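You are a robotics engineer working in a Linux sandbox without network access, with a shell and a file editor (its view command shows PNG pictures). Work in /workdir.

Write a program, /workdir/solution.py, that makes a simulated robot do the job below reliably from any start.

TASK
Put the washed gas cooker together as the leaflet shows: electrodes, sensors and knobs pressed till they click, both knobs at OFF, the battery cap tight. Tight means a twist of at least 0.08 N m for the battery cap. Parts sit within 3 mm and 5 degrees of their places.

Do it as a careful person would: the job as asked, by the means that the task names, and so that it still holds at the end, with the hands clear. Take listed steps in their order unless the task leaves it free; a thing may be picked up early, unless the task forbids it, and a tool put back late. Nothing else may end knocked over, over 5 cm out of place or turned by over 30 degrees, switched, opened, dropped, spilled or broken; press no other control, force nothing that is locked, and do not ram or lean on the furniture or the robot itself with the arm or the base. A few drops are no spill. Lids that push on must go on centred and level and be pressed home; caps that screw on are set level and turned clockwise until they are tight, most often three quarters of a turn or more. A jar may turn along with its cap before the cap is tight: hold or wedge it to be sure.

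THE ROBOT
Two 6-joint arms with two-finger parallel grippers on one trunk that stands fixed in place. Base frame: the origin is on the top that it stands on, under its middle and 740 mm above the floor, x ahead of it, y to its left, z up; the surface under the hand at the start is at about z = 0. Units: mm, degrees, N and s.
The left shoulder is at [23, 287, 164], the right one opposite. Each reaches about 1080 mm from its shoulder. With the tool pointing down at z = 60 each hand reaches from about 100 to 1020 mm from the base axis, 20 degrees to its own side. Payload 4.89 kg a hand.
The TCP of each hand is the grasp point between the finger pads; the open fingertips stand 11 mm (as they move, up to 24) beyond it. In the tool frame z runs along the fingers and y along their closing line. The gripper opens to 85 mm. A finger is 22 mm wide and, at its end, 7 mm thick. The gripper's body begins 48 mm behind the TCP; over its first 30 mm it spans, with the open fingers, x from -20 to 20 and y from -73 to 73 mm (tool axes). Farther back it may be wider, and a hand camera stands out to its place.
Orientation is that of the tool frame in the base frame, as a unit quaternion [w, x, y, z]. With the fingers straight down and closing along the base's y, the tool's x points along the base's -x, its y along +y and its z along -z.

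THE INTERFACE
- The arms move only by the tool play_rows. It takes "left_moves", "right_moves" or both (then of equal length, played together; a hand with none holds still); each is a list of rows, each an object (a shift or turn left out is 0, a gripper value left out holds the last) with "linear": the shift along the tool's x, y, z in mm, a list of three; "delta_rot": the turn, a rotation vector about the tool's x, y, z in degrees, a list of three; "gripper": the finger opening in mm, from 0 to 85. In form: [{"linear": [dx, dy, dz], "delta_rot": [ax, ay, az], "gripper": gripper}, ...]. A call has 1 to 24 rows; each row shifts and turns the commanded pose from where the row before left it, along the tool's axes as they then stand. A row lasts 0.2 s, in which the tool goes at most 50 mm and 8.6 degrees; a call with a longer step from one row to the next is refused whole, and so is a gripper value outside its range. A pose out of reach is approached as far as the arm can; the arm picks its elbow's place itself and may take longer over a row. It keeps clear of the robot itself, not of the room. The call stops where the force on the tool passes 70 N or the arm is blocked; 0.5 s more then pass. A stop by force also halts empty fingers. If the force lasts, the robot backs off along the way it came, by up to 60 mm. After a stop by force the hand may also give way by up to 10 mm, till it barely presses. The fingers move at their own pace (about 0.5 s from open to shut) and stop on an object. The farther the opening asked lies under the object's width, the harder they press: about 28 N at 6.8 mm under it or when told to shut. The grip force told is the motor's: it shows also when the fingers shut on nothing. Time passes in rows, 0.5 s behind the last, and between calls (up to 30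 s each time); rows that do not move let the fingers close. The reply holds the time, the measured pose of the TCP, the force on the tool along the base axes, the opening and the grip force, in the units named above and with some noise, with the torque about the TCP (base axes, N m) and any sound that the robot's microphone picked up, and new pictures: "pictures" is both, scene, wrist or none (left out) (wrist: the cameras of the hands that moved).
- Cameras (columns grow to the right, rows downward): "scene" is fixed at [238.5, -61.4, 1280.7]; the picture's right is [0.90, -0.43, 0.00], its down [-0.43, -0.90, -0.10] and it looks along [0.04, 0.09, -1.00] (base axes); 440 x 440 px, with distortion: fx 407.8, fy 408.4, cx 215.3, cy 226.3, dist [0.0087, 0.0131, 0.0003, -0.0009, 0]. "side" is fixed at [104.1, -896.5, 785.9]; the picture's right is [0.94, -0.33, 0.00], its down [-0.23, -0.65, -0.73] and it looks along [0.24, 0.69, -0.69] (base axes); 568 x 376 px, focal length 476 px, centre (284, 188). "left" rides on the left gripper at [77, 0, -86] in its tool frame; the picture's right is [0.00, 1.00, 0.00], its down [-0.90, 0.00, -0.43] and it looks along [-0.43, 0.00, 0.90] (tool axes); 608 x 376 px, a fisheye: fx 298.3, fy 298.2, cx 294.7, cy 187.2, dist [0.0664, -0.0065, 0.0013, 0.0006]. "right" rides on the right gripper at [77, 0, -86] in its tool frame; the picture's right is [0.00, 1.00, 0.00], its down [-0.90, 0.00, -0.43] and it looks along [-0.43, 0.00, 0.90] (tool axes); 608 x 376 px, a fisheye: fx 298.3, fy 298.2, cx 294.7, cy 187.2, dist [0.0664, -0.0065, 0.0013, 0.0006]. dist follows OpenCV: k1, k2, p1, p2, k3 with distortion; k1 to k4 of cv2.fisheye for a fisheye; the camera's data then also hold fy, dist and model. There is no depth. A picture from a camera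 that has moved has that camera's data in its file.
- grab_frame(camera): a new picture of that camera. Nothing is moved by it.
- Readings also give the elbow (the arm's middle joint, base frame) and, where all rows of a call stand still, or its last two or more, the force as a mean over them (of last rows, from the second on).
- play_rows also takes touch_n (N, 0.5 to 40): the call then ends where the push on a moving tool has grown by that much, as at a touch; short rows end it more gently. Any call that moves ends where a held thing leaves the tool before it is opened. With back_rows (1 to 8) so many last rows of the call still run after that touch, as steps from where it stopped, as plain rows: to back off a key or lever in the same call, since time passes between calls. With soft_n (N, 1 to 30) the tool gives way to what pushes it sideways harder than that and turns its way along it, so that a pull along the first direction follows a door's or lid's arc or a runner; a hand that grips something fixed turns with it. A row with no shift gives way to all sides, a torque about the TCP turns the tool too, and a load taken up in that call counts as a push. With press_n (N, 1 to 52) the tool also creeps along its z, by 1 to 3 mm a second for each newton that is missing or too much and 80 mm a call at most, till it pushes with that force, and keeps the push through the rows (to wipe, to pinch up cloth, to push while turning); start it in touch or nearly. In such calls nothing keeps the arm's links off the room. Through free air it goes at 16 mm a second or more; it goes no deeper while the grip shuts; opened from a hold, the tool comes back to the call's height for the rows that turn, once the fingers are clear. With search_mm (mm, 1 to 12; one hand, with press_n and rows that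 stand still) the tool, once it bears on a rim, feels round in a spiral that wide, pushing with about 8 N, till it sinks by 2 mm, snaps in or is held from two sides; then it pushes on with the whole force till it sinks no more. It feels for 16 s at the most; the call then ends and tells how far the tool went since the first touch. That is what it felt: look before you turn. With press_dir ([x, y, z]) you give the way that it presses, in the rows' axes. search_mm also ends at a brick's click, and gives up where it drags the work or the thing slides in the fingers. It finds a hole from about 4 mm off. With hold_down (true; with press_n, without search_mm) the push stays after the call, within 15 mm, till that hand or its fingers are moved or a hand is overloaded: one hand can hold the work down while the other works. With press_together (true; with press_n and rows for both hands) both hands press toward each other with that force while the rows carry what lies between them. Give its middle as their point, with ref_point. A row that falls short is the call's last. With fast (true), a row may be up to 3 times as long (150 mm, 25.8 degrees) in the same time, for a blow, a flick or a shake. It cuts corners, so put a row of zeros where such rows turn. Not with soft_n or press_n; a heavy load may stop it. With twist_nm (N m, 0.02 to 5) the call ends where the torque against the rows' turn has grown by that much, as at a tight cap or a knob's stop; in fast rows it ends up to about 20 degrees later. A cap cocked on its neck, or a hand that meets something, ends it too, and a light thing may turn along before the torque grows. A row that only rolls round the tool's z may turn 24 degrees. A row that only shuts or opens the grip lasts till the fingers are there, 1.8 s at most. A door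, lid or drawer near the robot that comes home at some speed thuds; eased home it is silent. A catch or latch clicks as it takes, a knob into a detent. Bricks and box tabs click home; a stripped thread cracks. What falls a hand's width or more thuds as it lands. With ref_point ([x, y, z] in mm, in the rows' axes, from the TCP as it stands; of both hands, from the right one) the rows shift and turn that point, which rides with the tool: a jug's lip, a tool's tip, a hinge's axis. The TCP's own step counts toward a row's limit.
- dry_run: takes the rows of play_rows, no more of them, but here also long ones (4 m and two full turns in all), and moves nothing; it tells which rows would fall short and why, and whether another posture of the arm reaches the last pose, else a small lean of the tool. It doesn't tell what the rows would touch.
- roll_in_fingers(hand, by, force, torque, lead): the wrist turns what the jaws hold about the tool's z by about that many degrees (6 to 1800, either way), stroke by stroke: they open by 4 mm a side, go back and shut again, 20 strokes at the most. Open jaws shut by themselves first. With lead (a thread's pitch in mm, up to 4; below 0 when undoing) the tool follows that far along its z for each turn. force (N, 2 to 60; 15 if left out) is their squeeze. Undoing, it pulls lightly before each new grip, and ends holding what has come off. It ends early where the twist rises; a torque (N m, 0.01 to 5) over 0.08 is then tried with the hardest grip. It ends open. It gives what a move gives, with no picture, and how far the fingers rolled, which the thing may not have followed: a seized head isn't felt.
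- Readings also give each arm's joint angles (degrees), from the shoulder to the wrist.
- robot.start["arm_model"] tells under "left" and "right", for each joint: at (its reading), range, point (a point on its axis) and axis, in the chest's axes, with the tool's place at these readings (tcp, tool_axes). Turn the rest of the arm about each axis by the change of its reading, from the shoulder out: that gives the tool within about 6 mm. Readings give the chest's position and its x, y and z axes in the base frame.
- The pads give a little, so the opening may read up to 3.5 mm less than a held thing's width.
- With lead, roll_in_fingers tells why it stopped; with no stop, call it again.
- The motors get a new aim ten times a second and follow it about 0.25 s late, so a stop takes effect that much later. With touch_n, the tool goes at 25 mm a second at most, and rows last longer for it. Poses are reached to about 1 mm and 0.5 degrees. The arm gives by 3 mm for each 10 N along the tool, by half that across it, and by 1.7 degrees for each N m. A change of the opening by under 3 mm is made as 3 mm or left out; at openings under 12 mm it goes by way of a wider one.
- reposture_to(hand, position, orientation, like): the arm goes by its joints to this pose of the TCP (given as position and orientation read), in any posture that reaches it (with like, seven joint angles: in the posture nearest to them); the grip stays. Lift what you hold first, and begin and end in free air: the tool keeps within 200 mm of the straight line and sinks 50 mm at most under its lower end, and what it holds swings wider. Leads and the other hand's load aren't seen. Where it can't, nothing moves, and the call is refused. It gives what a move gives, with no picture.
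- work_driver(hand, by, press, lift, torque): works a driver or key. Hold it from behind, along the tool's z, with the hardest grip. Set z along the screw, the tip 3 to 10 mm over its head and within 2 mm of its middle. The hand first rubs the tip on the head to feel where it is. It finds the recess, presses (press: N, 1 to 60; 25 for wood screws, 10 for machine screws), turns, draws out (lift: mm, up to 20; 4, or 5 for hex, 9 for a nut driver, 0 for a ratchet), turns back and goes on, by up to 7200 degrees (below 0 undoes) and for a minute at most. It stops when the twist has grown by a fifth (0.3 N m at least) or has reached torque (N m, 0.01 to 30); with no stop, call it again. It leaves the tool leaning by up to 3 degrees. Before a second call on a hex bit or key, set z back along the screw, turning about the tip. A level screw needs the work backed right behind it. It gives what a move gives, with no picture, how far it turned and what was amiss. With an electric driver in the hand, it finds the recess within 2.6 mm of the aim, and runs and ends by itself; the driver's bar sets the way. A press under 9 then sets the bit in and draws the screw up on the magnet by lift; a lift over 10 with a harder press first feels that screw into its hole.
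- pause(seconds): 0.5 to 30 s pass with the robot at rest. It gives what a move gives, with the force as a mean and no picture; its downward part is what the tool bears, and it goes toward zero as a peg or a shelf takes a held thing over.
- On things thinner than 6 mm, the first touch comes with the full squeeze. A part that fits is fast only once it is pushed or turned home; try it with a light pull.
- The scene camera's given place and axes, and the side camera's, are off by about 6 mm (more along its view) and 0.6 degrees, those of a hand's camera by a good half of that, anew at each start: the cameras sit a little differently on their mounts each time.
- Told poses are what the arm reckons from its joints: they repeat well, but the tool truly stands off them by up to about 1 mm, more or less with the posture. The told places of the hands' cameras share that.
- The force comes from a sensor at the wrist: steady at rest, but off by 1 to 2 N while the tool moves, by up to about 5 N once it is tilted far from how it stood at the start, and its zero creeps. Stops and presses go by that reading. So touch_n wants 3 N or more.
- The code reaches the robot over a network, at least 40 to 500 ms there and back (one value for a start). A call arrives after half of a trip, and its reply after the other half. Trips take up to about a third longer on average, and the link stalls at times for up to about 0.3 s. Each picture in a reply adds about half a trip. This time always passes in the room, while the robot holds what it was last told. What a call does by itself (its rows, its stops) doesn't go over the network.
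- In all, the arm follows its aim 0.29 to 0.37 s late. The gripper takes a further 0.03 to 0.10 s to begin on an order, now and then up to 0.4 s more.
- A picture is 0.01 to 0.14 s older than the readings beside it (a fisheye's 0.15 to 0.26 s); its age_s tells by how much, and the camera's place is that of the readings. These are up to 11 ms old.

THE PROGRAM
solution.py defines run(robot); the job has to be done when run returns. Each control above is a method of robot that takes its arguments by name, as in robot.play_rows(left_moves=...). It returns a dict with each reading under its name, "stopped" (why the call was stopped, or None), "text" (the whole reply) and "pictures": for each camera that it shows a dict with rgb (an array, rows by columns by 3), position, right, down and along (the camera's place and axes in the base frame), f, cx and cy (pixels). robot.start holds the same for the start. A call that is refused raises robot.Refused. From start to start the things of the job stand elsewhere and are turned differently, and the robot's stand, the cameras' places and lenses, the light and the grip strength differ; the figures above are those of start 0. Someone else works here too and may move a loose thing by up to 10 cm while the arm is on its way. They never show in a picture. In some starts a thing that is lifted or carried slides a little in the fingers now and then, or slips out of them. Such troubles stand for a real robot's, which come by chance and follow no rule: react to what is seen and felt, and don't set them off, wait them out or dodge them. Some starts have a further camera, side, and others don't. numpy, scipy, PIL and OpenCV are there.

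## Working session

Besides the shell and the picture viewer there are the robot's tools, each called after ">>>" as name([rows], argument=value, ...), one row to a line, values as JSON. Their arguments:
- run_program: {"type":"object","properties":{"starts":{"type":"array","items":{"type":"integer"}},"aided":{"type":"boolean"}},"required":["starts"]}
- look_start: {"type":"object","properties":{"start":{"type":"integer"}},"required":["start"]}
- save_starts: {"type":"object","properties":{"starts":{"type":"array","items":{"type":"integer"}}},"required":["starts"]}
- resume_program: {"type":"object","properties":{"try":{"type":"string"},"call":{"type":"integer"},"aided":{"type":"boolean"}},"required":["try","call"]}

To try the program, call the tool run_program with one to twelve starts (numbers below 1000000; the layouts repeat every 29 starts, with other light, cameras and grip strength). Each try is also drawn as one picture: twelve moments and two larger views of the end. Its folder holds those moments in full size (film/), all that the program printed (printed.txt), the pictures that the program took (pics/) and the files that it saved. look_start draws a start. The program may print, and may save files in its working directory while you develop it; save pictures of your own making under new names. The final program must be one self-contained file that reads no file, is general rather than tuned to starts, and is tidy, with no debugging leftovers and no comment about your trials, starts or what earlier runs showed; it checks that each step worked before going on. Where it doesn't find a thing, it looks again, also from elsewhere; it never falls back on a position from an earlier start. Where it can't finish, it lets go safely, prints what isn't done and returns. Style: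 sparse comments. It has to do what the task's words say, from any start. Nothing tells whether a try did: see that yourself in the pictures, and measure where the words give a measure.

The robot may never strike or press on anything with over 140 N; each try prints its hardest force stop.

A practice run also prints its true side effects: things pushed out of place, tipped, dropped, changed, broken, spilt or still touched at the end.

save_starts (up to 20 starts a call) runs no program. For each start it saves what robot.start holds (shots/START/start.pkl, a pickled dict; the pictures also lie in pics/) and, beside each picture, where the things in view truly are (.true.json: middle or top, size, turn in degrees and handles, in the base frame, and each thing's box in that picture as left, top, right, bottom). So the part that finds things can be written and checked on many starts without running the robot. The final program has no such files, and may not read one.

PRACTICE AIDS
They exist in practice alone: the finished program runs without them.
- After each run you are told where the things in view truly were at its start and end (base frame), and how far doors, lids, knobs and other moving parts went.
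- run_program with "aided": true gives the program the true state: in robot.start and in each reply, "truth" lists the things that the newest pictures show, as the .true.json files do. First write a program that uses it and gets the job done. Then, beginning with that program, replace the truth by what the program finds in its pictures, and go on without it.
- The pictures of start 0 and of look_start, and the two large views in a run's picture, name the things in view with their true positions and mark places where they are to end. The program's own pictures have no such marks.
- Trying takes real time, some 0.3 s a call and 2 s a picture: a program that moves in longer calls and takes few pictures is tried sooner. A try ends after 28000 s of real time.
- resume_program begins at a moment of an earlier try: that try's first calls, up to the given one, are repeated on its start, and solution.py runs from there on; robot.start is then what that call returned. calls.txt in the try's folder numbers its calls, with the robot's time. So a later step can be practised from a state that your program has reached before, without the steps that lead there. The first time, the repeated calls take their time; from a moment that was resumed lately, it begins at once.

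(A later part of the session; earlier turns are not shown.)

```bash
cd /workdir; cat src/d_parts.py src/f_hand.py
```

```text
# ---------------------------------------------------------------- the cooker and its parts
# The cooker's frame lies in the middle of its plate, x to the rear, y to the left.

def tube(bore, radius, height):
    return Shape((bore, 0), (radius, 0), (radius, height), (bore, height))


def facing(yaw, lean=0.0, roll=0.0):
    """A hand that points down. Its camera trails the heading yaw; a positive lean lifts the camera."""
    return turn(Z, yaw) @ turn(X, roll) @ turn(Y, lean) @ DOWN


@dataclass
class Hold:
    """A way to grip a part: the tool's pose in the part's frame.

    The hand comes along its fingers from back mm away, and may end with a tuck. Shutting may shift the part, so
    that the tool then has the pose shut."""
    pose: np.ndarray
    width: float
    opening: float
    cost: float = 0
    shut: np.ndarray = None
    tuck: tuple = (0, 0, 0)
    back: float = 0

    @property
    def carrying(self):
        return replace(self, pose=self.pose if self.shut is None else self.shut,
                       opening=min(self.opening, self.width + 13))

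    def turned(self, T, cost=0):
        return replace(self, pose=T @ self.pose, shut=T @ self.carrying.pose, cost=self.cost + cost)


@dataclass(eq=False)
class Kind:
    """A round part. The fingers reach down its widest wall to the height reach; entry is the depth of its seat."""
    name: str
    colour: str
    shape: Shape
    reach: float
    entry: float
    push: float = 6
    turns = np.arange(0, 360, 15)
    look_back = 55
    round = True

    @property
    def clicks(self):
        return self.push >= 20

    @property
    def thickness(self):
        """What lies between the fingers."""
        return 2 * self.shape.radius if self.shape.bore < 30 else 5

    @property
    def wall(self):
        """The heights between which the part is widest."""
        heights = self.shape.profile[self.shape.profile[:, 0] > self.shape.radius - 1.5, 1]
        return heights.min(), heights.max()

    @property
    def reversal(self):
        """Turns the part upside down about the middle of its widest wall."""
        return shift(z=sum(self.wall)) @ turn(X, 180)

    def edges(self, eye):
        return self.shape.edges(eye)

    def outline(self, eye):
        edges = self.edges(eye)
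        return edges[edges[:, 2] > 0.45 * self.shape.height] if eye[2] > 2 * norm(eye[:2]) else edges

    def skin(self, eye):
        """Points on the surface that show the part's colour."""
        p = self.shape.profile
        if abs(eye[2]) < 0.4 * norm(eye[:2]):
            return compass(heading_of(eye) + np.arange(-35, 36, 5)) * self.shape.radius + Z * np.mean(self.wall)
        areas = (p[:, 0] ** 2 - np.roll(p[:, 0], -1) ** 2) * np.sign(eye[2])
        return circle(*(p + np.roll(p, -1, 0))[areas.argmax()] / 2, count=24)[:, :3]

    def patches(self, eye):
        return [(self.colour, self.skin(eye))]

    def corners(self):
        return self.shape.circles[::3, :3]

    def hull(self):
        r, h = self.shape.radius, self.shape.height
        return np.vstack([circle(r, z, count=int(max(6, r / 2)))[:, :3] for z in (0, h)])

    def pieces(self):
        """Convex pieces that together cover the part."""
        if self.shape.bore < 30:
            return [self.hull()]
        return [np.vstack([compass([a, a + 22.5]) * r + z * Z for r, z in self.shape.profile])
                for a in np.arange(0, 360, 22.5)]

    def bears(self, T, xy):
        return norm(xy - T[:2, 3]) < self.shape.radius

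    def posts(self, T):
        """The part as obstacles."""
        if tilt_of(T) < 4:
            return self.upright_posts(T)
        return [(x, y, 0, 3, z) for x, y, z in apply(T, self.corners())]

    def upright_posts(self, T):
        return self.shape.posts(T[:3, 3])

    def laid(self, T):
        """The part in the attitude T with its middle over the origin and its lowest point at z = 0."""
        x, y, _ = apply(T, Z * self.shape.height / 2)
        return shift(-x, -y, -apply(T, self.corners())[:, 2].min()) @ T

    def restings(self):
        return [shift()]

    def tumblings(self):
        """Attitudes that stand for all in which the part may lie after a fall."""
        return [self.laid(turn(Z, yaw) @ turn(Y, -tilt)) for tilt, count in (
            (0, 1), (14, 6), (28, 10), (45, 12), (66, 12), (90, 12)) for yaw in np.arange(count) * 360 / count]

    def alikes(self, T):
        """The poses that have much the same outline, the likeliest first."""
        return [T, T @ self.reversal]

    def across(self, reach, lean, room=13):
        width = 2 * self.shape.radius
        corner = np.sign(lean) * np.interp(abs(lean), (0, 12, 22, 42, 55), (0, 3, 7, 7, 9))
        drop = (11 - abs(corner)) * np.sin(np.radians(abs(lean)))
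        pose = shift(z=reach + drop) @ facing(0, lean) @ shift(x=corner, z=-fingertip(width))
        return Hold(pose, width, min(width + room, 85), abs(lean) / 4)

    def holds(self, thing):
        """Grips that serve to fit the part."""
        holds = [self.across(self.reach, lean) for lean in (0, 12, 22, 32, 42, -12, -22, -32)]
        return holds[:1] + [hold.turned(shift(), 12 * (self in (KNOB, BATTERY_CAP))) for hold in holds[1:]]

    def shifting_holds(self, thing):
        """Grips that only lift the part out of a tight place, or turn it over."""
        low, high = self.wall
        holds = [self.across(reach, lean, room).turned(shift(), cost + (13 - room) / 2)
                 for reach, cost in ((low + 1.2, 0), (max(high - 9, low + 2.5), 3), (high - 3.5, 9))
                 for lean in (0, 22, -22, 42, -42, 60, -52) for room in (13, 6)]
        return [hold.turned(self.reversal) for hold in holds] if thing.overturned else holds


class SpillRing(Kind):
    """Too wide for the jaws; it hangs level when the pads lie flat on its sloping wall."""
    look_back = 85

    @property
    def reversal(self):
        return shift(z=self.shape.height) @ turn(X, 180)

    def pinch(self, depth, tuck=0.0):
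        """The pads overlap the wall by depth. The tuck slips the outer finger farther under it."""
        rim = shift(y=-(self.shape.bore + 14.3), z=14.2) @ facing(0, roll=41)
        before = rim @ shift(z=depth - fingertip(5))
        pose = shift(y=tuck) @ before
        step = (inverse(before) @ pose)[:3, 3]
        return [Hold(pose @ T, 5, 12.5, cost, before @ shift(z=step[2]) @ T, step @ T[:3, :3])
                for T, cost in ((shift(), 0), (turn(Z, 180), 1))]

    def holds(self, thing):
        return self.pinch(6.8, 4.5)

    def shifting_holds(self, thing):
        middle = shift(y=-(self.shape.bore + 8.4), z=7.4)
        if thing.overturned:
            return [hold.turned(middle @ turn(X, 180) @ inverse(middle)) for hold in self.pinch(8)]
        return self.holds(thing) + [hold.turned(middle @ turn(X, -upright) @ inverse(middle), 8 + upright / 5)
                                    for hold in self.pinch(8) for upright in (10, 25, 41)]


class PanSupport(Kind):
    """A ring with four fins; it is gripped by one of them."""
    turns = np.arange(0, 360, 90)
    look_back = 120
    round = False

    def edges(self, eye):
        edges = [self.shape.edges(eye - 10.5 * Z) + np.r_[10.5 * Z, 0, 0, 0]]
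        for yaw in self.turns:
            T = turn(Z, yaw)
            near = 2.55 * np.sign(apply(inverse(T), eye)[1])
            edges.append(moved(T, np.vstack([
                segment((31, -near, 58.3), (75, -near, 58.3)), segment((31, near, 46.8), (65, near, 46.8)),
                segment((30.5, -2, 58.3), (30.5, 2, 58.3), 1.3), segment((75.3, -2, 58.3), (75.3, 2, 58.3), 1.3)])))
        return np.vstack(edges)

    def skin(self, eye):
        return super().skin(eye) + 10.5 * Z

    def corners(self):
        fins = [compass(self.turns) * r + z * Z for r, z in [(72, 0), (75, 38)] + [(r, 58) for r in range(31, 76, 11)]]
        return np.vstack(fins + [super().corners() + 10.5 * Z])

    def hull(self):
        return np.vstack([circle(76, 10, count=32)[:, :3]] + [compass(self.turns) * 74 + z * Z for z in (0, 58)])

    def pieces(self):
        fin = [(x, y, z) for y in (-3, 3) for x, z in ((30, 46), (30, 59), (76, 59), (76, 46))]
        leg = list(itertools.product((65, 76), (-3, 3), (0, 59)))
        return ([piece + 10.5 * Z for piece in super().pieces()]
                + [apply(turn(Z, yaw), piece) for yaw in self.turns for piece in (fin, leg)])

    def upright_posts(self, T):
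        fins = apply(T, [out * r for out in compass(self.turns) for r in range(33, 76, 8)])
        return [(*T[:2, 3], 67, 76, T[2, 3] + 18)] + [(x, y, 0, 4.5, z + 59) for x, y, z in fins]

    def restings(self):
        return [turn(Z, yaw) for yaw in range(0, 90, 6)]

    def alikes(self, T):
        return [T @ turn(Z, yaw) for yaw in range(0, 90, 10)]

    def holds(self, thing):
        return [Hold(shift(x=-43, z=self.reach) @ facing(yaw, lean) @ shift(z=-fingertip(5)), 5, 20, cost)
                for yaw, lean, cost in ((0, 0, 0), (180, 0, 2), (0, 20, 5), (0, -20, 5), (180, 20, 6), (180, -20, 6))]

    def shifting_holds(self, thing):
        return self.holds(thing) + [Hold(shift(x=-60, z=47) @ facing(yaw, lean) @ shift(z=-fingertip(5)), 5, 20, 9)
                                    for yaw in (0, 180) for lean in (0, 45, -45)]


class Rod(Kind):
    """A slim part. Lying (x up), it is gripped with a leaning hand, so that it can be stood up."""

    def skin(self, eye):
        spots = compass(heading_of(eye) + np.array([-25, 0, 25])) * self.shape.radius
        return np.vstack([spots + Z * z for z in (17, 20, 23, 26)])

    def patches(self, eye):
        top = circle(self.shape.radius * 0.7, self.shape.profile[:, 1][-4], count=12)[:, :3]
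        flank = [(self.colour, self.skin(eye))] * int(eye[2] < 5 * norm(eye[:2]))
        return flank + [('white' if self is BATTERY else self.colour, top)] * int(eye[2] > 2 * norm(eye[:2]))

    def posts(self, T):
        if tilt_of(T) < 20:
            return self.upright_posts(T)
        spots = apply(T, np.outer(np.linspace(0.1, 0.9, 6) * self.shape.height, Z))
        return [(x, y, 0, self.shape.radius, z + self.shape.radius) for x, y, z in spots]

    def restings(self):
        return [self.laid(turn(Z, yaw) @ LYING) for yaw in range(0, 360, 15)] + [shift()] * (self is BATTERY)

    def tumblings(self):
        return [self.laid(turn(Z, yaw) @ turn(Y, -slope) @ LYING) for slope, yaws in (
            (0, range(0, 180, 15)), (22, range(0, 360, 15)), (48, range(0, 360, 30))) for yaw in yaws] + [shift()]

    def alikes(self, T):
        return super().alikes(T) if tilt_of(T) > 25 else [T]

    def holds(self, thing):
        if not thing.lying:
            return super().holds(thing)
        r, holds = self.shape.radius, []
        for lean in (30, 25, 36, 42, 20):
            along = self.reach + min(1.8 * r / np.tan(np.radians(lean)), 19.5)
            pose = shift(0.5 - r, 0, along) @ inverse(LYING) @ facing(180, -lean) @ shift(x=-11, z=-fingertip(2 * r))
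            holds.append(Hold(pose, 2 * r, 2 * r + 9, abs(lean - 30) / 3))
        return holds

    def shifting_holds(self, thing):
        """A lying part may be lifted across its width, by its ends, or askew."""
        if not thing.lying:
            return super().shifting_holds(thing)
        r, length, holds = self.shape.radius, self.shape.height, []
        for yaw, lean, aside in itertools.product(range(0, 360, 15), (0, 15, 30, 42, -15, -30), (0, -5, 5)):
            askew = abs(wrap(yaw, 180))
            sin, cos = np.sin(np.radians(askew)), np.cos(np.radians(askew))
            width = 2 * r if askew <= 45 else length * sin
            if lean and (aside or askew > 50):
                continue
            opening = max(2 * r, min(length, 22 / max(cos, 0.1)) * sin + 2 * r * cos * (askew < 70)) + 9
            pose, shut = (shift(0.5 - r, 0, length * (0.56 if askew < 45 else 0.5)) @ inverse(LYING) @ facing(a, lean)
                          @ shift(x=aside + 9 * np.sign(lean), z=-fingertip(width) - 0.9 * bool(lean))
                          for a in (yaw, yaw - wrap(yaw, 180) * (askew <= 45)))
            cost = np.interp(askew, (0, 30, 45, 60, 75, 90), (0, 3, 12, 14, 6, 5)) + abs(lean) / 5 + abs(aside) / 2
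            holds.append(Hold(pose, width, opening, cost, shut))
        return holds + [hold.turned(shift(x=r - 2), 10) for hold in holds if thing.perched]


class Rack(Kind):
    round = False

    def restings(self):
        return [turn(Z, yaw) for yaw in range(-90, 90, 3)]

    def bears(self, T, xy):
        return np.all(np.abs((xy - T[:2, 3]) @ T[:2, :2]) < (18, 90), -1)

    def skin(self, eye):
        return np.array([(x, y, 17.8) for x in (-11, 11) for y in range(-80, 81, 20)])

    def hull(self):
        return np.array(list(itertools.product((-18, 18), range(-90, 91, 45), (0, 17.8))))

    def edges(self, eye):
        corners = [(18, 90, 17.8), (-18, 90, 17.8), (-18, -90, 17.8), (18, -90, 17.8)]
        return np.vstack([segment(a, b, 5) for a, b in zip(corners, np.roll(corners, 1, 0))]
                         + [circle(2.5, 17.8, (0, y), 10) for y in RACK_HOLES])

    def upright_posts(self, T):
        return [(x, y, 0, 7, 18) for x, y, _ in apply(T, [(x, y, 0) for x in (-11.5, 0, 11.5)
                                                          for y in np.linspace(-84, 84, 21)])]


# Redness, yellowness and lightness against the table's wood: the usual values and their spread.
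COLOURS = {'navy': ((-0.17, -0.39, -1.05), (0.06, 0.1, 0.35)), 'black': ((-0.1, -0.19, -0.8), (0.06, 0.08, 0.35)),
           'grey': ((-0.12, -0.21, 0.1), (0.06, 0.08, 0.4)), 'white': ((-0.1, -0.17, 0.3), (0.06, 0.08, 0.3)),
           'brass': ((0.04, 0.26, 0), (0.09, 0.2, 0.45)), 'copper': ((0.26, 0.1, -0.25), (0.11, 0.13, 0.4)),
           'red': ((0.8, -0.1, -0.5), (0.35, 0.2, 0.5)), 'wood': ((0.08, 0.03, 0), (0.08, 0.1, 0.4)),
           'blue': ((-0.2, -0.3, -0.85), (0.17, 0.22, 0.35))}
PLANES = np.array([4, 8, 13, 18, 24, 50, 58, 66, 70, 75, 80, 85, 112, 120])
LYING = turn(Z, 180) @ turn(Y, -90)
PINS = SENSOR, ELECTRODE = [
    Rod(name, colour, Shape((0, 0), (2.1, 0), (2.1, 9), (4.4, 9), (4.4, 28), (tip, 28), (tip, 33), (0, 33)), 12.5, 9, 24)
    for name, colour, tip in (('flame sensor', 'copper', 1.8), ('spark electrode', 'white', 1.2))]
BATTERY = Rod('battery', 'blue', Shape((0, 0), (7, 0), (7, 48.7), (2.5, 48.7), (2.5, 50), (0, 50)), 40, 42)
BATTERY_CAP = Kind('battery cap', 'red', tube(0, 14.1, 23.8), 8, 11, 4)
BEZEL = Kind('knob bezel', 'grey', Shape((9, 0), (26.4, 0), (26.2, 7), (9, 8.1)), 1.2, 9)
KNOB = Kind('gas knob', 'black', Shape((0, 0), (19.1, 0), (17.7, 23.7), (0, 23.7)), 8, 15, 24)
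PAN_SUPPORT = PanSupport('pan support', 'black', tube(67.6, 75.5, 7), 43, 8)
RACK = Rack('rack', 'wood', tube(0, 18, 18), 0, 0)
RACK_HOLES = (-72, -36, 36, 72)


class Burner:
    def __init__(self, size, y, grown):
        self.centre = np.array([40, y, 0])
        g = grown
        self.disc = Shape((0, 0), (38.8 + g, 0), (38.8 + g, 5.1), (10, 6), (10, 15), (8.4, 17), (0, 17))
        self.sockets = [self.centre + compass(a) * (31.45 + g) for a in (-45, 45)]
        self.cups = self.centre + compass([0, 90, 180, 270]) * 72
        self.stem = np.array([-83, y, 0])
        self.spill_ring = SpillRing(f'{size} spill ring', 'navy', Shape(
            (40.25 + g, 1), (46 + g, 0), (55.9 + g, 14.2), (53.5 + g, 14.2)), 0, 42)
        collar = [(21, 14.7), (20.8, 20.2), (18.2, 20.4), (18.2, 15), (10.9, 15)] if g else [
            (13.5, 14.5), (13.4, 19.8), (11.2, 20)]
        self.head = Kind(f'{size} burner head', 'grey', Shape(
            (10.9, 0), (21.9 + g, 0), (21.9 + g, 14.6), *collar), 3, 12)
        self.flame_ring = Kind(f'{size} flame ring', 'brass', Shape(
            (14.4 + g, 0), (22 + g, 0), (22 + g, 11.5), (15.3 + g, 11)), 2, 7)
        self.cap = Kind(f'{size} burner cap', 'black', Shape(
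            (0, 0), (13 + g, 0), (13 + g, 6.5), (22 + g, 6.5), (22 + g, 14), (0, 14)), 7.5, 8)


BURNERS = [Burner('large', 103, 7.05), Burner('small', -103, 0)]
PLATE = np.array([(130, 209.7, 0), (-130, 209.7, 0), (-130, -209.7, 0), (130, -209.7, 0)])
PLATE_HEIGHT = 61.5
PLATE_RIM = np.vstack([segment(a, b, 6) for a, b in zip(PLATE, np.roll(PLATE, 1, 0))])
BODY = np.vstack([PLATE_RIM[:, :3], PLATE_RIM[:, :3] - PLATE_HEIGHT * Z])
SOCKET, CUP, BATTERY_TUBE = tube(2.6, 5.8, 15.4), tube(6.2, 8.2, 6.6), tube(7.7, 10, 8.1)
STEM = Shape((0, 0), (8.35, 0), (8.35, 6.2), (3, 8), (3, 23.5), (0, 23.5))
FITTINGS = [(BATTERY_TUBE, np.array([-83, 0, 0]))] + [
    fitting for b in BURNERS for fitting in [(b.disc, b.centre), (STEM, b.stem)]
    + [(SOCKET, p) for p in b.sockets] + [(CUP, p) for p in b.cups]]


def cooker_edges(eye):
    return np.vstack([PLATE_RIM] + [circle(3, 0, (-116.3, b.centre[1])) for b in BURNERS]
                     + [shape.edges(eye - p) + np.r_[p, 0, 0, 0] for shape, p in FITTINGS])


@dataclass(eq=False)
class Seat:
    """Where a part belongs, in the cooker's frame."""
    kind: Kind
    pose: np.ndarray
    thing: object = None


def seats():
    """All places, in the leaflet's order."""
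    out = [Seat(kind, frame(b.sockets[i] + 6.5 * Z)) for i, kind in enumerate((SENSOR, ELECTRODE)) for b in BURNERS]
    for name, z in (('spill_ring', 0), ('head', 6), ('flame_ring', 20.6), ('cap', 25.6)):
        out += [Seat(getattr(b, name), frame(b.centre + z * Z)) for b in BURNERS]
    out += [Seat(PAN_SUPPORT, frame(b.centre)) for b in BURNERS]
    out += [Seat(BEZEL, frame(b.stem)) for b in BURNERS] + [Seat(BATTERY, shift(-83, 0, -29.5))]
    return out + [Seat(KNOB, frame(b.stem + 9.6 * Z, 180 * Z)) for b in BURNERS] + [Seat(BATTERY_CAP, shift(-83, 0, 0))]


@dataclass(eq=False)
class Thing:
    kind: Kind
    pose: np.ndarray
    score: float = 1
    seated: bool = False
    doubted: bool = False
    fast: bool = False
    pushed: bool = False

    @property
    def lying(self):
        return isinstance(self.kind, Rod) and 25 < tilt_of(self.pose) < 155

    @property
    def overturned(self):
        return not self.lying and tilt_of(self.pose) > 112

    @property
    def perched(self):
        """Whether it rests askew or on something else."""
        if self.lying:
            return self.middle[2] > self.kind.shape.radius + 3
        return tilt_of(self.pose) > 7

    @property
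    def middle(self):
        return apply(self.pose, Z * self.kind.shape.height / 2)

    def sits_at(self, goal):
        D = inverse(goal) @ self.pose
        turned = abs(wrap(heading_of(D[:3, 0]), 90 if self.kind is PAN_SUPPORT else 360))
        if turned > 5 and self.kind in (PAN_SUPPORT, KNOB):
            return False
        aside = inverse(goal)[:3] @ np.r_[self.middle, 1] - Z * self.kind.shape.height / 2
        return norm(aside[:2]) < 2.7 and abs(aside[2]) < 3 and tilt_of(D) < (9 if self.kind in PINS else 4.5)

    def edges(self, eye):
        """A slim part that stands in the rack shows only what is above it."""
        edges = self.kind.edges(eye)
        racked = isinstance(self.kind, Rod) and not self.lying and 2 < self.pose[2, 3] < 12
        return edges[edges[:, 2] + self.pose[2, 3] > 17.5] if racked else edges

    def turned(self):
        """The poses that look alike, or nearly."""
        return [self.pose] if self.lying else [self.pose @ turn(Z, a) for a in self.kind.turns]


# ---------------------------------------------------------------- driving a hand

PARKED = np.array([-22., -22, 55, 33, 90, 0])


class Hand:
    """One arm with its gripper and camera. Rows are relative to the commanded pose, aim; wake is where the hand
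    was just before its last stop."""

    def __init__(self, robot, side, readings):
        self.robot, self.side, self.readings = robot, side, readings
        self.arm = Arm(robot.start['arm_model'][side], np.array(robot.start['chest position']))
        self.aim = self.wake = self.first_pose = self.pose
        self.lever = -apply(inverse(View(robot.start['pictures'][side]).told), self.pose[:3, 3])
        self.mount, self.calibrated = np.zeros(6), False
        self.held = self.in_hand = self.other = None
        self.clicked = False

    def read(self, name):
        return self.readings[f'{self.side}_{name}']

    @property
    def pose(self):
        T = frame(self.read('position'))
        T[:3, :3] = Rotation.from_quat(np.roll(self.read('orientation'), -1)).as_matrix()
        return T

    @property
    def joints(self):
        return np.delete(self.read('joint angles'), 2)

    @property
    def parked(self):
        return np.abs(self.joints - PARKED).max() < 3

    @property
    def width(self):
        return self.read('width')

    @property
    def force(self):
        return np.array(self.read('contact_force'))

    @property
    def load(self):
        points = apply(self.in_hand, self.held.kind.hull()) if self.held else np.zeros((0, 3))
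        return np.column_stack([points, np.zeros(len(points))])

    @property
    def lost(self):
        """Whether the fingers have shut further than the held thing would let them."""
        return self.width < 0.5 * min(self.held.kind.thickness, 16)

    def carry(self, thing, in_hand=None):
        self.held, self.in_hand = thing, in_hand

    def balls(self, q=None):
        groups = self.arm.balls(self.joints if q is None else q, hand_balls(self.width))
        balls = np.vstack([g[0] for g in groups] + [self.arm.column])
        return balls[balls[:, 3] > 8]

    def note(self, reply):
        self.clicked |= any(sound in reply.get('heard', '') for sound in ('snap', 'click'))
        self.readings.update({k: v for k, v in reply.items() if k.startswith(('left_', 'right_'))})
        return reply

    def play(self, poses=(), rest=0, grip=None, **options):
        """Plays rows through the poses, then rests for some rows. It ends early at a stop."""
        poses = list(poses)
        poses += [poses[-1] if poses else self.aim] * rest
        for i in range(0, len(poses), 24):
            stations = [self.aim] + poses[i:i + 24]
            steps = [inverse(A) @ B for A, B in zip(stations, stations[1:])]
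            rows = [{'linear': D[:3, 3].round(4).tolist(), 'delta_rot': rotvec_of(D).round(4).tolist()} for D in steps]
            if grip is not None:
                rows[0]['gripper'] = float(np.clip(grip, 0, 85))
            given = {k: v for k, v in options.items() if k != 'pictures' or i + 24 >= len(poses)}
            reply = self.note(self.robot.play_rows(**{f'{self.side}_moves': rows}, **given))
            far, turned = gap(stations[-1], self.pose)
            if reply['stopped'] or far > 6 or turned > 4:
                self.aim = self.pose
                self.wake = stations[max(np.argmin([gap(T, self.aim)[0] for T in stations]) - 2, 0)]
                break
            self.aim = self.wake = stations[-1]
        return reply

    def settle(self):
        """In free air the commanded pose is where the hand is, but for a little scatter."""
        far, turned = gap(self.aim, self.pose)
        self.aim = between(self.aim, self.pose, 0.3 if far < 1.3 else 0.9, 0.2 if turned < 0.8 else 0.9)

    def grip(self, width):
        return self.play(rest=1, grip=width)

    def press(self, force, **options):
        """Presses straight down."""
        reply = self.play(rest=8, press_n=force, press_dir=(-self.aim[2, :3]).tolist(), **options)
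        self.aim = self.pose
        return reply

    def roll(self, **options):
        reply = self.note(self.robot.roll_in_fingers(hand=self.side, force=15, **options))
        self.aim = self.pose
        return reply

    def straight(self, goal, step=20, **options):
        reply = self.play(line(self.aim, goal, step), **options)
        if not reply['stopped'] and gap(goal, self.pose)[0] < 6:
            self.settle()
        return reply

    def exactly(self, goal, within=0.6, step=20):
        """Goes straight to a pose in free air, and once more if the hand came to rest beside it."""
        self.straight(goal, step, rest=1)
        for _ in range(3):
            far, turned = norm((self.pose - goal)[:2, 3]), gap(goal, self.pose)[1]
            if far < within and turned < 0.8:
                break
            self.play([shift(z=2.5) @ goal, goal], rest=1)
            self.settle()

    def follow(self, stations, goal, **options):
        """Goes along a joint-space path that ends at the pose goal, easing in and out."""
        dense = [self.arm.tool(q) for q in joint_path(stations, 0.4)[1:-1]] + [goal]
        gaps = np.array([gap(A, B) for A, B in zip([self.aim] + dense, dense)])
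        used = np.cumsum(np.max(gaps / [44, 7.6], 1))
        marks = np.r_[0.4, np.linspace(1.1, used[-1] - 1.1, int(max(used[-1] - 2.2, 0) + 2)), used[-1] - 0.4]
        marks = np.sort(marks[(marks > 0) & (marks < used[-1])])
        poses = [self.aim]
        for T in [dense[i] for i in np.searchsorted(used, marks)] + [goal]:
            poses += line(poses[-1], T, 49, 8.4)
        reply = self.play(poses[1:], **options)
        far, turned = gap(goal, self.pose)
        if far < 6 and turned < 4:
            self.settle()
        return reply

    def view(self, reply=None):
        if not reply or self.side not in reply['pictures']:
            reply = self.play(rest=2, pictures='wrist')
        view = View(reply['pictures'][self.side], self.pose)
        view.told[:3, 3] = view.tool[:3, 3] + view.told[:3, :3] @ self.lever  # so that camera and fingers agree
        view.remount(self.mount)
        view.hide_fingers(self.width)
        near, far, _ = self.arm.balls(self.joints, hand_balls(self.width))
        view.hide_balls(np.vstack([near[0], far[0, :6], self.arm.column, self.other.balls(), MAST]))
        return view
```

```bash
cd /workdir; cat src/e_find.py src/g_bench.py src/h_scout.py
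```

```text
# ---------------------------------------------------------------- finding things

class Chart:
    """A patch of the table as a grid: rows along x, columns along y."""

    def __init__(self, low, high, pitch):
        self.pitch = pitch
        self.xy = np.stack(np.meshgrid(*(np.arange(a, b, pitch) for a, b in zip(low, high)), indexing='ij'), -1)

    def points(self, z):
        return np.dstack([self.xy, np.full(self.xy.shape[:2], z)])

    def picture(self, view, z, window=np.s_[:, :]):
        """What a view shows on a level plane, and where it is not hidden."""
        uv = view.project(self.points(z)[window])
        return sample(view.rgb, uv), cv2.erode(sample(view.free, uv), np.ones((5, 5), np.uint8))

    def stamp(self, points, values, size):
        """A correlation kernel that holds the values at the points."""
        half = int(size / self.pitch) + 2
        kernel = np.zeros((2 * half + 1, 2 * half + 1), np.float32)
        np.add.at(kernel, tuple((points[:, :2] / self.pitch + half).round().astype(int).T), values)
        return kernel


def correlate(image, kernel):
    return cv2.filter2D(image.astype(np.float32), -1, kernel, borderType=cv2.BORDER_CONSTANT)


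def slopes(image, blur):
    image = cv2.GaussianBlur(image, (0, 0), blur)
    return np.stack([cv2.Sobel(image, cv2.CV_32F, 0, 1), cv2.Sobel(image, cv2.CV_32F, 1, 0)]) / 8


def find_cooker(views, low, high, pitch):
    """Seeks the pale plate with its two burner discs; gives its pose and how well it matches."""
    chart = Chart(np.array(low) - 230, np.array(high) + 230, pitch)
    outline = np.vstack([segment(a, b, 3) for a, b in zip(PLATE, np.roll(PLATE, -1, 0))])
    rims = np.vstack([circle(b.disc.radius, 0, b.centre[:2]) for b in BURNERS])
    inward, warmer, seen = 0, 0, 0
    for view in views:
        rgb, free = chart.picture(view, PLATE_HEIGHT)
        pale, warm = slopes(np.log(rgb[..., 2] + 10), 1.2), slopes(hue_of(rgb).sum(-1), 1.2)
        inward, warmer = (total + free * g / (norm(g, 0) + soft)
                          for total, g, soft in ((inward, pale, 0.03), (warmer, warm, 0.015)))
        seen = seen + free
    inward, warmer = (total / np.maximum(seen, 1) ** 0.5 for total in (inward, warmer))
    best, edge = (-1, None), int(230 / pitch)
    for yaw in np.arange(-16, 16.1, 2):
        score = 0
        for field, edges, sign in ((inward, outline, 1), (warmer, outline, -1), (warmer, rims, -1)):
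            edges = moved(turn(Z, yaw), edges)
            normals = sign * np.cross(Z, edges[:, 3:]) / len(edges) / 3
            score = score + sum(correlate(field[i], chart.stamp(edges, normals[:, i], 250)) for i in (0, 1))
        score = score[edge:-edge, edge:-edge]
        if score.max() > best[0]:
            spot = chart.xy[edge:-edge, edge:-edge].reshape(-1, 2)[score.argmax()]
            best = score.max(), upright(*spot, PLATE_HEIGHT, yaw)
    return best[::-1]


def sharpness(eye, points):
    return np.interp(norm(points - eye), (120, 330, 440), (3, 1, 0))


class Search:
    """Seeks parts in a patch of the table, in several views at once."""

    def __init__(self, views, low, high, planes=PLANES):
        self.views, self.planes = views, planes
        self.charts = {pitch: Chart(low, high, pitch) for pitch in (1, 2)}
        self.fields = {}

    def field(self, z, pitch):
        """Edge directions on a level plane, as cosine and sine of the doubled angle; off-plane edges fade."""
        if (z, pitch) not in self.fields:
            chart = self.charts[pitch]
            total = np.zeros((3, *chart.xy.shape[:2]), np.float32)
            for view in self.views:
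                first, last = ((view.eye[:2] + d - chart.xy[0, 0]) // pitch for d in (-310, 310))
                window = tuple(slice(int(max(a, 0)), int(max(b, 0))) for a, b in zip(first, last))
                if chart.xy[window].size:
                    rgb, free = chart.picture(view, z, window)
                    tones = np.dstack([np.log(rgb.mean(-1) + 10), hue_of(rgb) * np.float32(2)])
                    a, b = slopes(tones, 0.8)
                    strength = (a * a + b * b).sum(-1) + 0.05 ** 2
                    weight = free * sharpness(view.eye, chart.points(z)[window])
                    total[:, *window] += weight * np.stack([(a * a - b * b).sum(-1), (2 * a * b).sum(-1), strength]) / strength
            self.fields[z, pitch] = total[:2] / (total[2] + 0.15)
        return self.fields[z, pitch]

    def candidates(self, kind, restings, allowed, count):
        """The poses at which the outline of a part, resting in one of the given ways, matches best."""
        pitch = 1 if kind.shape.radius < 10 else 2
        chart = self.charts[pitch]
        best, which = np.zeros(chart.xy.shape[:2]), np.zeros(chart.xy.shape[:2], int)
        for index, T in enumerate(restings):
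            edges = moved(T, kind.outline(apply(inverse(T), 1e4 * Z)))
            a, b = edges[:, 3], edges[:, 4]
            levels = self.planes[np.abs(edges[:, 2:3] - self.planes).argmin(1)]
            score = 0
            for z in set(levels):
                for field, values in zip(self.field(z, pitch), (b * b - a * a, -2 * a * b)):
                    kernel = chart.stamp(edges, values * (levels == z), np.abs(edges[:, :2]).max())
                    score = score + correlate(field, kernel)
            score = score / (a * a + b * b).sum()
            best, which = np.maximum(score, best), np.where(score > best, index, which)
        best, poses = best * allowed(chart.xy), []
        for _ in range(count):
            i = np.unravel_index(best.argmax(), best.shape)
            poses.append(shift(*chart.xy[i]) @ restings[which[i]])
            cv2.circle(best, (int(i[1]), int(i[0])), 12 // pitch, 0, -1)
        return poses


def tone_of(view, points):
    points = points[view.shows(points)]
    if len(points) < 4:
        return np.full(3, np.nan)
    rgb = sample(view.rgb, view.project(points))
    return np.median(np.column_stack([hue_of(rgb), np.log(rgb.mean(1) + 10)]), 0)


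def colour_match(kind, T, view, ground=None):
    """How well a part's colours, taken against the wood round it, suit its kind."""
    middle = apply(T, Z * kind.shape.height / 2)
    if ground is None:
        ground = tone_of(view, circle(max(kind.shape.radius, 12) + 10, 0, middle[:2], 32)[:, :3])
    misfits = [(tone_of(view, apply(T, points)) - ground - COLOURS[colour][0]) / COLOURS[colour][1]
               for colour, points in kind.patches(apply(inverse(T), view.eye))]
    return np.nan_to_num(np.exp(-0.75 * np.mean(np.square(misfits))))


def stem_contrast(view, T):
    """How much the end of a lying pin's stem stands out. Its other end is shorter, and would leave this spot bare."""
    spots = np.array([[(0, y, z) for y in np.arange(-6, 6.1, 0.75)] for z in (0.8, 1.6, 2.4, 3.2)])
    rgb = sample(view.rgb, view.project(apply(T, spots))).mean(0)
    tones = np.column_stack([3 * hue_of(rgb), np.log(rgb.mean(1) + 10)])
    return norm(tones - np.linspace(tones[:3].mean(0), tones[-3:].mean(0), len(tones)))[6:11].mean()


def best_views(thing, views, count, least=0.4):
    probes = apply(thing.pose, thing.kind.hull())
    worth = [sharpness(v.eye, thing.middle) * max(v.shows(probes).mean() - least, 0) for v in views]
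    return [views[i] for i in np.argsort(worth)[::-1][:count] if worth[i] > 0.3 * max(worth)]


def judge(thing, views, spans=(4, 3, 2, 1.5)):
    """Fits a resting part to the best views of it; gives the pose and a score, or no score if none shows it."""
    kind, T, views = thing.kind, thing.pose, best_views(thing, views, 3)
    if not views:
        return T, None
    middle, results = shift(*thing.middle), []
    for start in [T, T @ kind.reversal] if thing.lying else [T]:
        def pose_of(x):
            return middle @ upright(x[0], x[1], 0, x[2]) @ inverse(middle) @ start

        x, met, _ = fit(views, thing.edges, pose_of, np.zeros(3),
                        (3, 3, 8 if thing.lying or not kind.round else 0.001), spans)
        colours = [colour_match(kind, pose_of(x), view) for view in views]
        score = met * ((max(colours) + np.mean(colours)) / 2) ** 0.5
        stem = np.mean([stem_contrast(view, pose_of(x)) for view in views]) if kind in PINS else 0
        results.append((score + stem, pose_of(x), score))
    judge.last = [r[0] for r in results], met, colours  #D
    return max(results, key=lambda result: result[0])[1:]


def line_up_knob(view, T):
    """Turns a knob's pose so that its x lies along the white line; also tells how well the line was seen."""
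    angles = np.arange(0, 360, 3)
    rays = compass(angles)[:, None] * np.arange(7, 16)[:, None] + 24 * Z
    light = sample(view.rgb, view.project(apply(T, rays))).mean((1, 2))
    light = sum(weight * np.roll(light, k) for k, weight in ((-8, -1.5), (-1, 1), (0, 1), (1, 1), (8, -1.5)))
    middle = T @ turn(Z, angles[light.argmax()]) @ shift(x=9, z=24)
    sides = np.vstack([segment((-6.5, y, 0), (6.5, y, 0), 0.5) for y in (-2, 2)])
    middle, met, seen = refine([view], lambda eye: sides, middle, (0, 2, 0, 0, 0, 30), (4, 3, 2, 1.5, 1.5, 1.5))
    return T @ turn(Z, heading_of((inverse(T) @ middle)[:3, 0])), met * seen


# ---------------------------------------------------------------- the table and getting about on it

class Bench:
    """What is known of the table, and the arms that move over it."""

    def __init__(self, robot):
        readings = dict(robot.start)
        self.robot = robot
        self.hands = left, right = [Hand(robot, side, readings) for side in ('left', 'right')]
        left.other, right.other = right, left
        self.cooker = None
        self.things = []
        self.seats = seats()
        self.span = [-565, 628]
        self.rng = np.random.default_rng(0)

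    @property
    def loose(self):
        return [t for t in self.things if not t.seated and all(t is not hand.held for hand in self.hands)]

    @property
    def ready_hands(self):
        return [hand for hand in self.hands if hand.calibrated]

    def missing(self):
        kinds = [RACK] + [seat.kind for seat in self.seats]
        for thing in self.things:
            kinds.remove(thing.kind)
        return kinds

    def add(self, thing):
        """The hands keep to the stretch of the table that the parts take up; beyond it are wall and clutter."""
        self.things.append(thing)
        y, reach = thing.middle[1] - self.cooker[1, 3], thing.kind.shape.radius + 12
        self.span = [min(self.span[0], y - reach), max(self.span[1], y + reach)]

    def move_cooker(self, C):
        self.cooker = C
        for seat in self.seats:
            if seat.thing:
                seat.thing.pose = C @ seat.pose

    def over_cooker(self, points, margin=0):
        local = (points[..., :2] - self.cooker[:2, 3]) @ self.cooker[:2, :2]
        return np.all(np.abs(local) < PLATE[0, :2] + margin, -1)

    def room(self, hand, without=None, other_parked=False, floor=0):
        C, (x, y, top) = self.cooker, self.cooker[:3, 3]
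        posts = [post for shape, p in FITTINGS for post in shape.posts(apply(C, p))]
        posts += [post for t in self.things if t is not without for post in t.kind.posts(t.pose)]
        blocks = [block(C, top, (X, PLATE[0]), (Y, PLATE[0]), (-X, PLATE[2]), (-Y, PLATE[2])),
                  block(shift(x + 158, y), 290, ((-0.88, 0, 0.47), 0 * X), (Y, 235 * Y), (-Y, -235 * Y)),
                  block(shift(x + 385), 2000, (-X, 0 * X)),
                  block(shift(y=max(y + self.span[1], 525)), 2000, (-Y, 0 * Y)),
                  block(shift(y=y + self.span[0]), 140, (Y, 0 * Y), (-X, 200 * X))]
        other = hand.other.balls(PARKED if other_parked else None)
        return Room(np.array(posts), blocks, np.vstack([other + [0, 0, 0, 22], MAST]), floor)

    def reachable(self, hand, poses):
        """The poses that an open hand can take with room to spare, and their joint angles."""
        pairs = [(T, q) for T, q in zip(poses, map(hand.arm.joints, poses)) if q is not None]
        if not pairs:
            return []
        room = self.room(hand, other_parked=True)
        clear = arm_clearance(hand.arm, np.array([q for _, q in pairs]), hand_balls(85), room)
        return list(itertools.compress(pairs, clear > 20))

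    def travel(self, hand, goal, grip=None, look=False):
        """Goes to a pose by a way that keeps well above the table."""
        q, room = hand.arm.joints(goal), self.room(hand, hand.held, floor=40)
        balls = np.vstack([hand_balls(max(hand.width, grip or 0)), hand.load])
        stations = None if q is None else plan_path(
            hand.arm, hand.joints, q, lambda Q: arm_clearance(hand.arm, Q, balls, room), self.rng)
        if stations is None:
            raise Trouble(f'the {hand.side} arm finds no way')
        reply = hand.follow(stations, goal, grip=grip, **(dict(rest=2, pictures='wrist') if look else {}))
        if not reply['stopped'] and 6 < gap(goal, hand.pose)[0] < 15:
            reply = hand.straight(goal, rest=2)
        if gap(goal, hand.pose)[0] > 8:
            raise Trouble(f'the {hand.side} arm was stopped on its way')
        return hand.view(reply) if look else None

    def park(self, hand):
        if not hand.parked:
            self.travel(hand, hand.arm.tool(PARKED))


# ---------------------------------------------------------------- looking round

class Scout:
    """Finds the cooker and the parts with the hands' cameras."""
    FOUND, SURE = 0.3, 0.45

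    def __init__(self, bench):
        self.bench = bench
        self.mistaken = []

    def get_bearings(self):
        bench, start = self.bench, self.bench.robot.start
        views = [hand.view(start) for hand in bench.hands]
        for name in {'scene', 'side'} & set(start['pictures']):
            views.append(View(start['pictures'][name]))
            views[-1].hide_balls(np.vstack([hand.balls() for hand in bench.hands] + [MAST]))
        bench.cooker, _ = find_cooker(views, (300, -600), (620, 700), 4)
        cells, views = self.table_cells(), []
        wanted = np.ones(len(cells))
        for hand, least in zip(self.nearest_first(bench.hands, bench.cooker[:3, 3]), (18, 5)):
            bench.park(hand.other)
            self.calibrate(hand) or self.calibrate(hand, 30)
            if hand.calibrated:
                views += self.look_over(hand, cells, wanted, 225, least)
        if not bench.ready_hands:
            raise Trouble('the cooker is not to be seen')
        self.identify(views, cells)
        for thing in bench.loose:
            if thing.score < self.SURE and thing in bench.things:
                bench.things.remove(thing)
                self.search(thing.middle, 50)
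        if bench.missing():
            self.search()

    @staticmethod
    def nearest_first(hands, point):
        return sorted(hands, key=lambda hand: norm(hand.arm.base - point))

    def calibrate(self, hand, twist=0):
        """Looks at the cooker from three sides to learn both its place and how the camera sits on the hand."""
        bench, views = self.bench, []
        middle = bench.cooker[:3, 3]
        toward = compass(heading_of(hand.arm.base - middle))
        for yaw in np.array([90, 0, -90]) + twist:
            poses = bench.reachable(hand, [shift(*(middle + toward * d)[:2], 225) @ facing(yaw + t)
                                           for d in range(20, 270, 60) for t in (0, 20, -20)])
            if poses:
                with suppress(Trouble):
                    views.append(bench.travel(hand, poses[0][0], 85, look=True))
        if len(views) < 3:
            return False

        def prepare(x):
            for view in views:
                view.remount(x[4:])

        C, _ = find_cooker(views, middle[:2] - 110, middle[:2] + 110, 2)
        x, met, seen = fit(views, cooker_edges, lambda x: C @ upright(*x[:4]), np.zeros(10),
                           (5, 5, 0.4, 2, 3, 3, 4, 0.4, 0.4, 0.4), (10, 8, 6, 4, 3, 2, 2, 1.5), prepare)
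        print('calibrated', hand.side, np.round((C @ upright(*x[:4]))[:3, 3], 1), np.round(x[4:], 2), round(met, 2), round(seen, 2))  #D
        if met > 0.45:
            bench.move_cooker(C @ upright(*x[:4]))
            hand.mount, hand.calibrated = x[4:], True
        return met > 0.45

    def table_cells(self):
        bench = self.bench
        cells = Chart((10, -600), (780, 601), 25).points(5).reshape(-1, 3) + bench.cooker[1, 3] * Y
        local = apply(inverse(bench.cooker), cells)
        free = (np.abs(local[:, 1]) > 220) | (local[:, 0] < -140)
        for x, y, radius in [(*hand.arm.base[:2], 85) for hand in bench.hands] + [(0, 0, 75)]:
            free &= norm(cells[:, :2] - [x, y]) > radius
        return cells[free]

    def look_over(self, hand, cells, wanted, height, least):
        """Takes pictures as long as one shows enough of the cells that are still wanted."""
        bench, views = self.bench, []
        low, high = cells.min(0) - bench.rng.uniform(0, 80, 3), cells.max(0) + 80
        options = bench.reachable(hand, [
            shift(x, y, height) @ facing(yaw) for x in np.arange(low[0], high[0], 80)
            for y in np.arange(low[1], high[1], 80) for yaw in range(0, 360, 45)])
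        if not options or wanted.sum() < least:
            return views
        blank = View(bench.robot.start['pictures'][hand.side], hand.first_pose)
        blank.hide_fingers(85)
        covers = np.array([sharpness(blank.eye, spots).clip(0, 1) * blank.shows(spots) for spots in (
            apply(blank.tool @ inverse(T), cells) for T, _ in options)])
        while True:
            gains = covers @ wanted / (1 + np.abs(np.array([q for _, q in options]) - hand.joints).max(1) / 300)
            i = gains.argmax()
            if gains[i] < least:
                return views
            covers[i] = 0
            with suppress(Trouble):
                bench.park(hand.other)
                view = bench.travel(hand, options[i][0], 85, look=True)
                views.append(view)
                wanted *= 1 - 0.9 * sharpness(view.eye, cells).clip(0, 1) * self.of_table(view).shows(cells)

    def of_table(self, view):
        return view.without(apply(self.bench.cooker, BODY))

    def search(self, near=None, radius=150):
        """Looks afresh round a point, or over the whole table."""
        cells, views = self.table_cells(), []
        if near is not None:
            cells = cells[norm(cells[:, :2] - near[:2]) < radius]
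        wanted = np.ones(len(cells))
        if len(cells):
            for hand in sorted(self.bench.ready_hands, key=lambda hand: hand.parked):
                views += self.look_over(hand, cells, wanted, *((200, 5) if near is None else (170, 2)))
            self.identify(views, cells)

    def look_down_on(self, hand, point, T):
        """A picture from right above a point, taken with the hand as near to the pose T as may be."""
        options = self.bench.reachable(hand, [
            shift(*point + compass(yaw) * 60 + height * Z) @ facing(yaw, lean) for height in (65, 100, 140)
            for yaw in range(0, 360, 20) for lean in (0, -20)])
        if not options:
            return None
        costs = [np.abs(q - hand.arm.joints(T)).max() + 2 * P[2, 3] - 500 * (P[2, 2] < -0.99) for P, q in options]
        return self.bench.travel(hand, options[np.argmin(costs)][0], look=True)

    def spot(self, thing, view):
        """Where a picture shows a lying part that may have rolled or turned a little; and how well."""
        kind, middle = thing.kind, thing.middle
        restings = [shift(z=middle[2] - kind.shape.radius) @ T for T in kind.restings()[:24]]
        poses = Search([view], middle[:2] - 60, middle[:2] + 60).candidates(
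            kind, restings, lambda xy: norm(xy - middle[:2]) < 12, 1)
        return max((judge(Thing(kind, T), [view]) for T in [thing.pose] + poses), key=lambda found: found[1] or 0)

    def vacant(self, xy):
        bench = self.bench
        local = apply(inverse(bench.cooker), np.dstack([xy, 0 * xy[..., 0]]))
        free = (np.abs(local[..., 1]) > PLATE[0, 1] + 2) | (local[..., 0] < -PLATE[0, 0] - 2)
        free &= np.abs(xy[..., 1] - bench.cooker[1, 3]) < 595
        for x, y, bore, radius, _ in [post for t in bench.loose for post in t.kind.posts(t.pose)]:
            window = np.ix_(np.abs(xy[:, 0, 0] - x) < radius, np.abs(xy[0, :, 1] - y) < radius)
            away = norm(xy[window] - [x, y])
            free[window] &= (away > radius) | (away < bore)
        return free

    def perches(self, kind, views):
        """Where a slim part may be if it is not on the table: in the rack, or lying on another part."""
        poses = []
        for host in self.bench.loose:
            if host.kind is RACK:
                holes = [(0, 0, 4)] if kind is BATTERY else [(0, y, 9) for y in RACK_HOLES]
                poses += [host.pose @ shift(*hole) for hole in holes]
            if kind is not BATTERY and not isinstance(host.kind, Rod) and host.kind.shape.bore < 30:
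                corners = apply(host.pose, host.kind.hull())
                search = Search(views, corners.min(0)[:2] - 30, corners.max(0)[:2] + 30)
                restings = [shift(z=corners[:, 2].max()) @ T for T in kind.restings()]
                poses += search.candidates(kind, restings, lambda xy: host.kind.bears(host.pose, xy), 2)
        return poses

    def identify(self, views, cells):
        """Forgets the things that have left their places, and seeks all that are missing."""
        bench, views = self.bench, [self.of_table(view) for view in views]
        low, high = cells.min(0)[:2] - 40, cells.max(0)[:2] + 40
        for thing in bench.loose:
            if norm((cells - thing.middle)[:, :2]).min() < 30 and (judge(thing, views)[1] or 1) < 0.15:
                print('  gone', thing.kind.name, np.round(thing.middle), judge(thing, views)[1])  #D
                bench.things.remove(thing)
        search = Search(views, low, high)
        self.seek([kind for kind in bench.missing() if not isinstance(kind, Rod)], views, search)
        self.seek([kind for kind in bench.missing() if kind is BATTERY], views, search)
        known = [apply(thing.pose, piece) for thing in bench.loose for piece in thing.kind.pieces()]
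        self.seek([kind for kind in bench.missing() if kind in PINS], views,
                  Search([view.without(*known) for view in views], low, high))
        print('  missing', [k.name for k in bench.missing()], len(views))  #D

    def seek(self, wanted, views, search):
        """Shares the spots where something seems to be among the wanted kinds, so that they fit best in all."""
        sites = []
        for kind in dict.fromkeys(wanted):
            for T in search.candidates(kind, kind.restings(), self.vacant, 10 if kind in PINS else 6):
                self.note_site(sites, Thing(kind, T), search.views, 0.7 if kind is BATTERY and tilt_of(T) > 45 else 1)
            for T in self.perches(kind, views) if isinstance(kind, Rod) else []:
                self.note_site(sites, Thing(kind, T), views, 0.9)
        scores = np.array([[site[kind].score if kind in site else 0 for site in sites] for kind in wanted], ndmin=2)
        for i, j in zip(*linear_sum_assignment(scores, maximize=True)):
            if scores[i, j] > 0:
                self.bench.add(sites[j][wanted[i]])
                t = self.bench.things[-1]; print('  found', t.kind.name, np.round(t.middle), round(heading_of(t.pose[:3, 2 * t.lying])), round(t.score, 2))  #D

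    def note_site(self, sites, thing, views, trust):
        """A site holds, for each kind of part, the best guess at one spot."""
        def beside(other):
            return norm((other.middle - thing.middle)[:2]) < 9 + min(t.kind.shape.radius for t in (thing, other)) / 3

        thing.pose, score = judge(thing, views)
        thing.score = trust * (score or 0) * 0.7 ** sum(t.kind is thing.kind and beside(t) for t in self.mistaken)
        if thing.score > self.FOUND and not any(beside(t) for t in self.bench.loose if isinstance(t.kind, Rod)):
            site = next((site for site in sites if any(map(beside, site.values()))), None)
            if site is None:
                sites.append({thing.kind: thing})
            elif thing.kind not in site or thing.score > site[thing.kind].score:
                site[thing.kind] = thing
```

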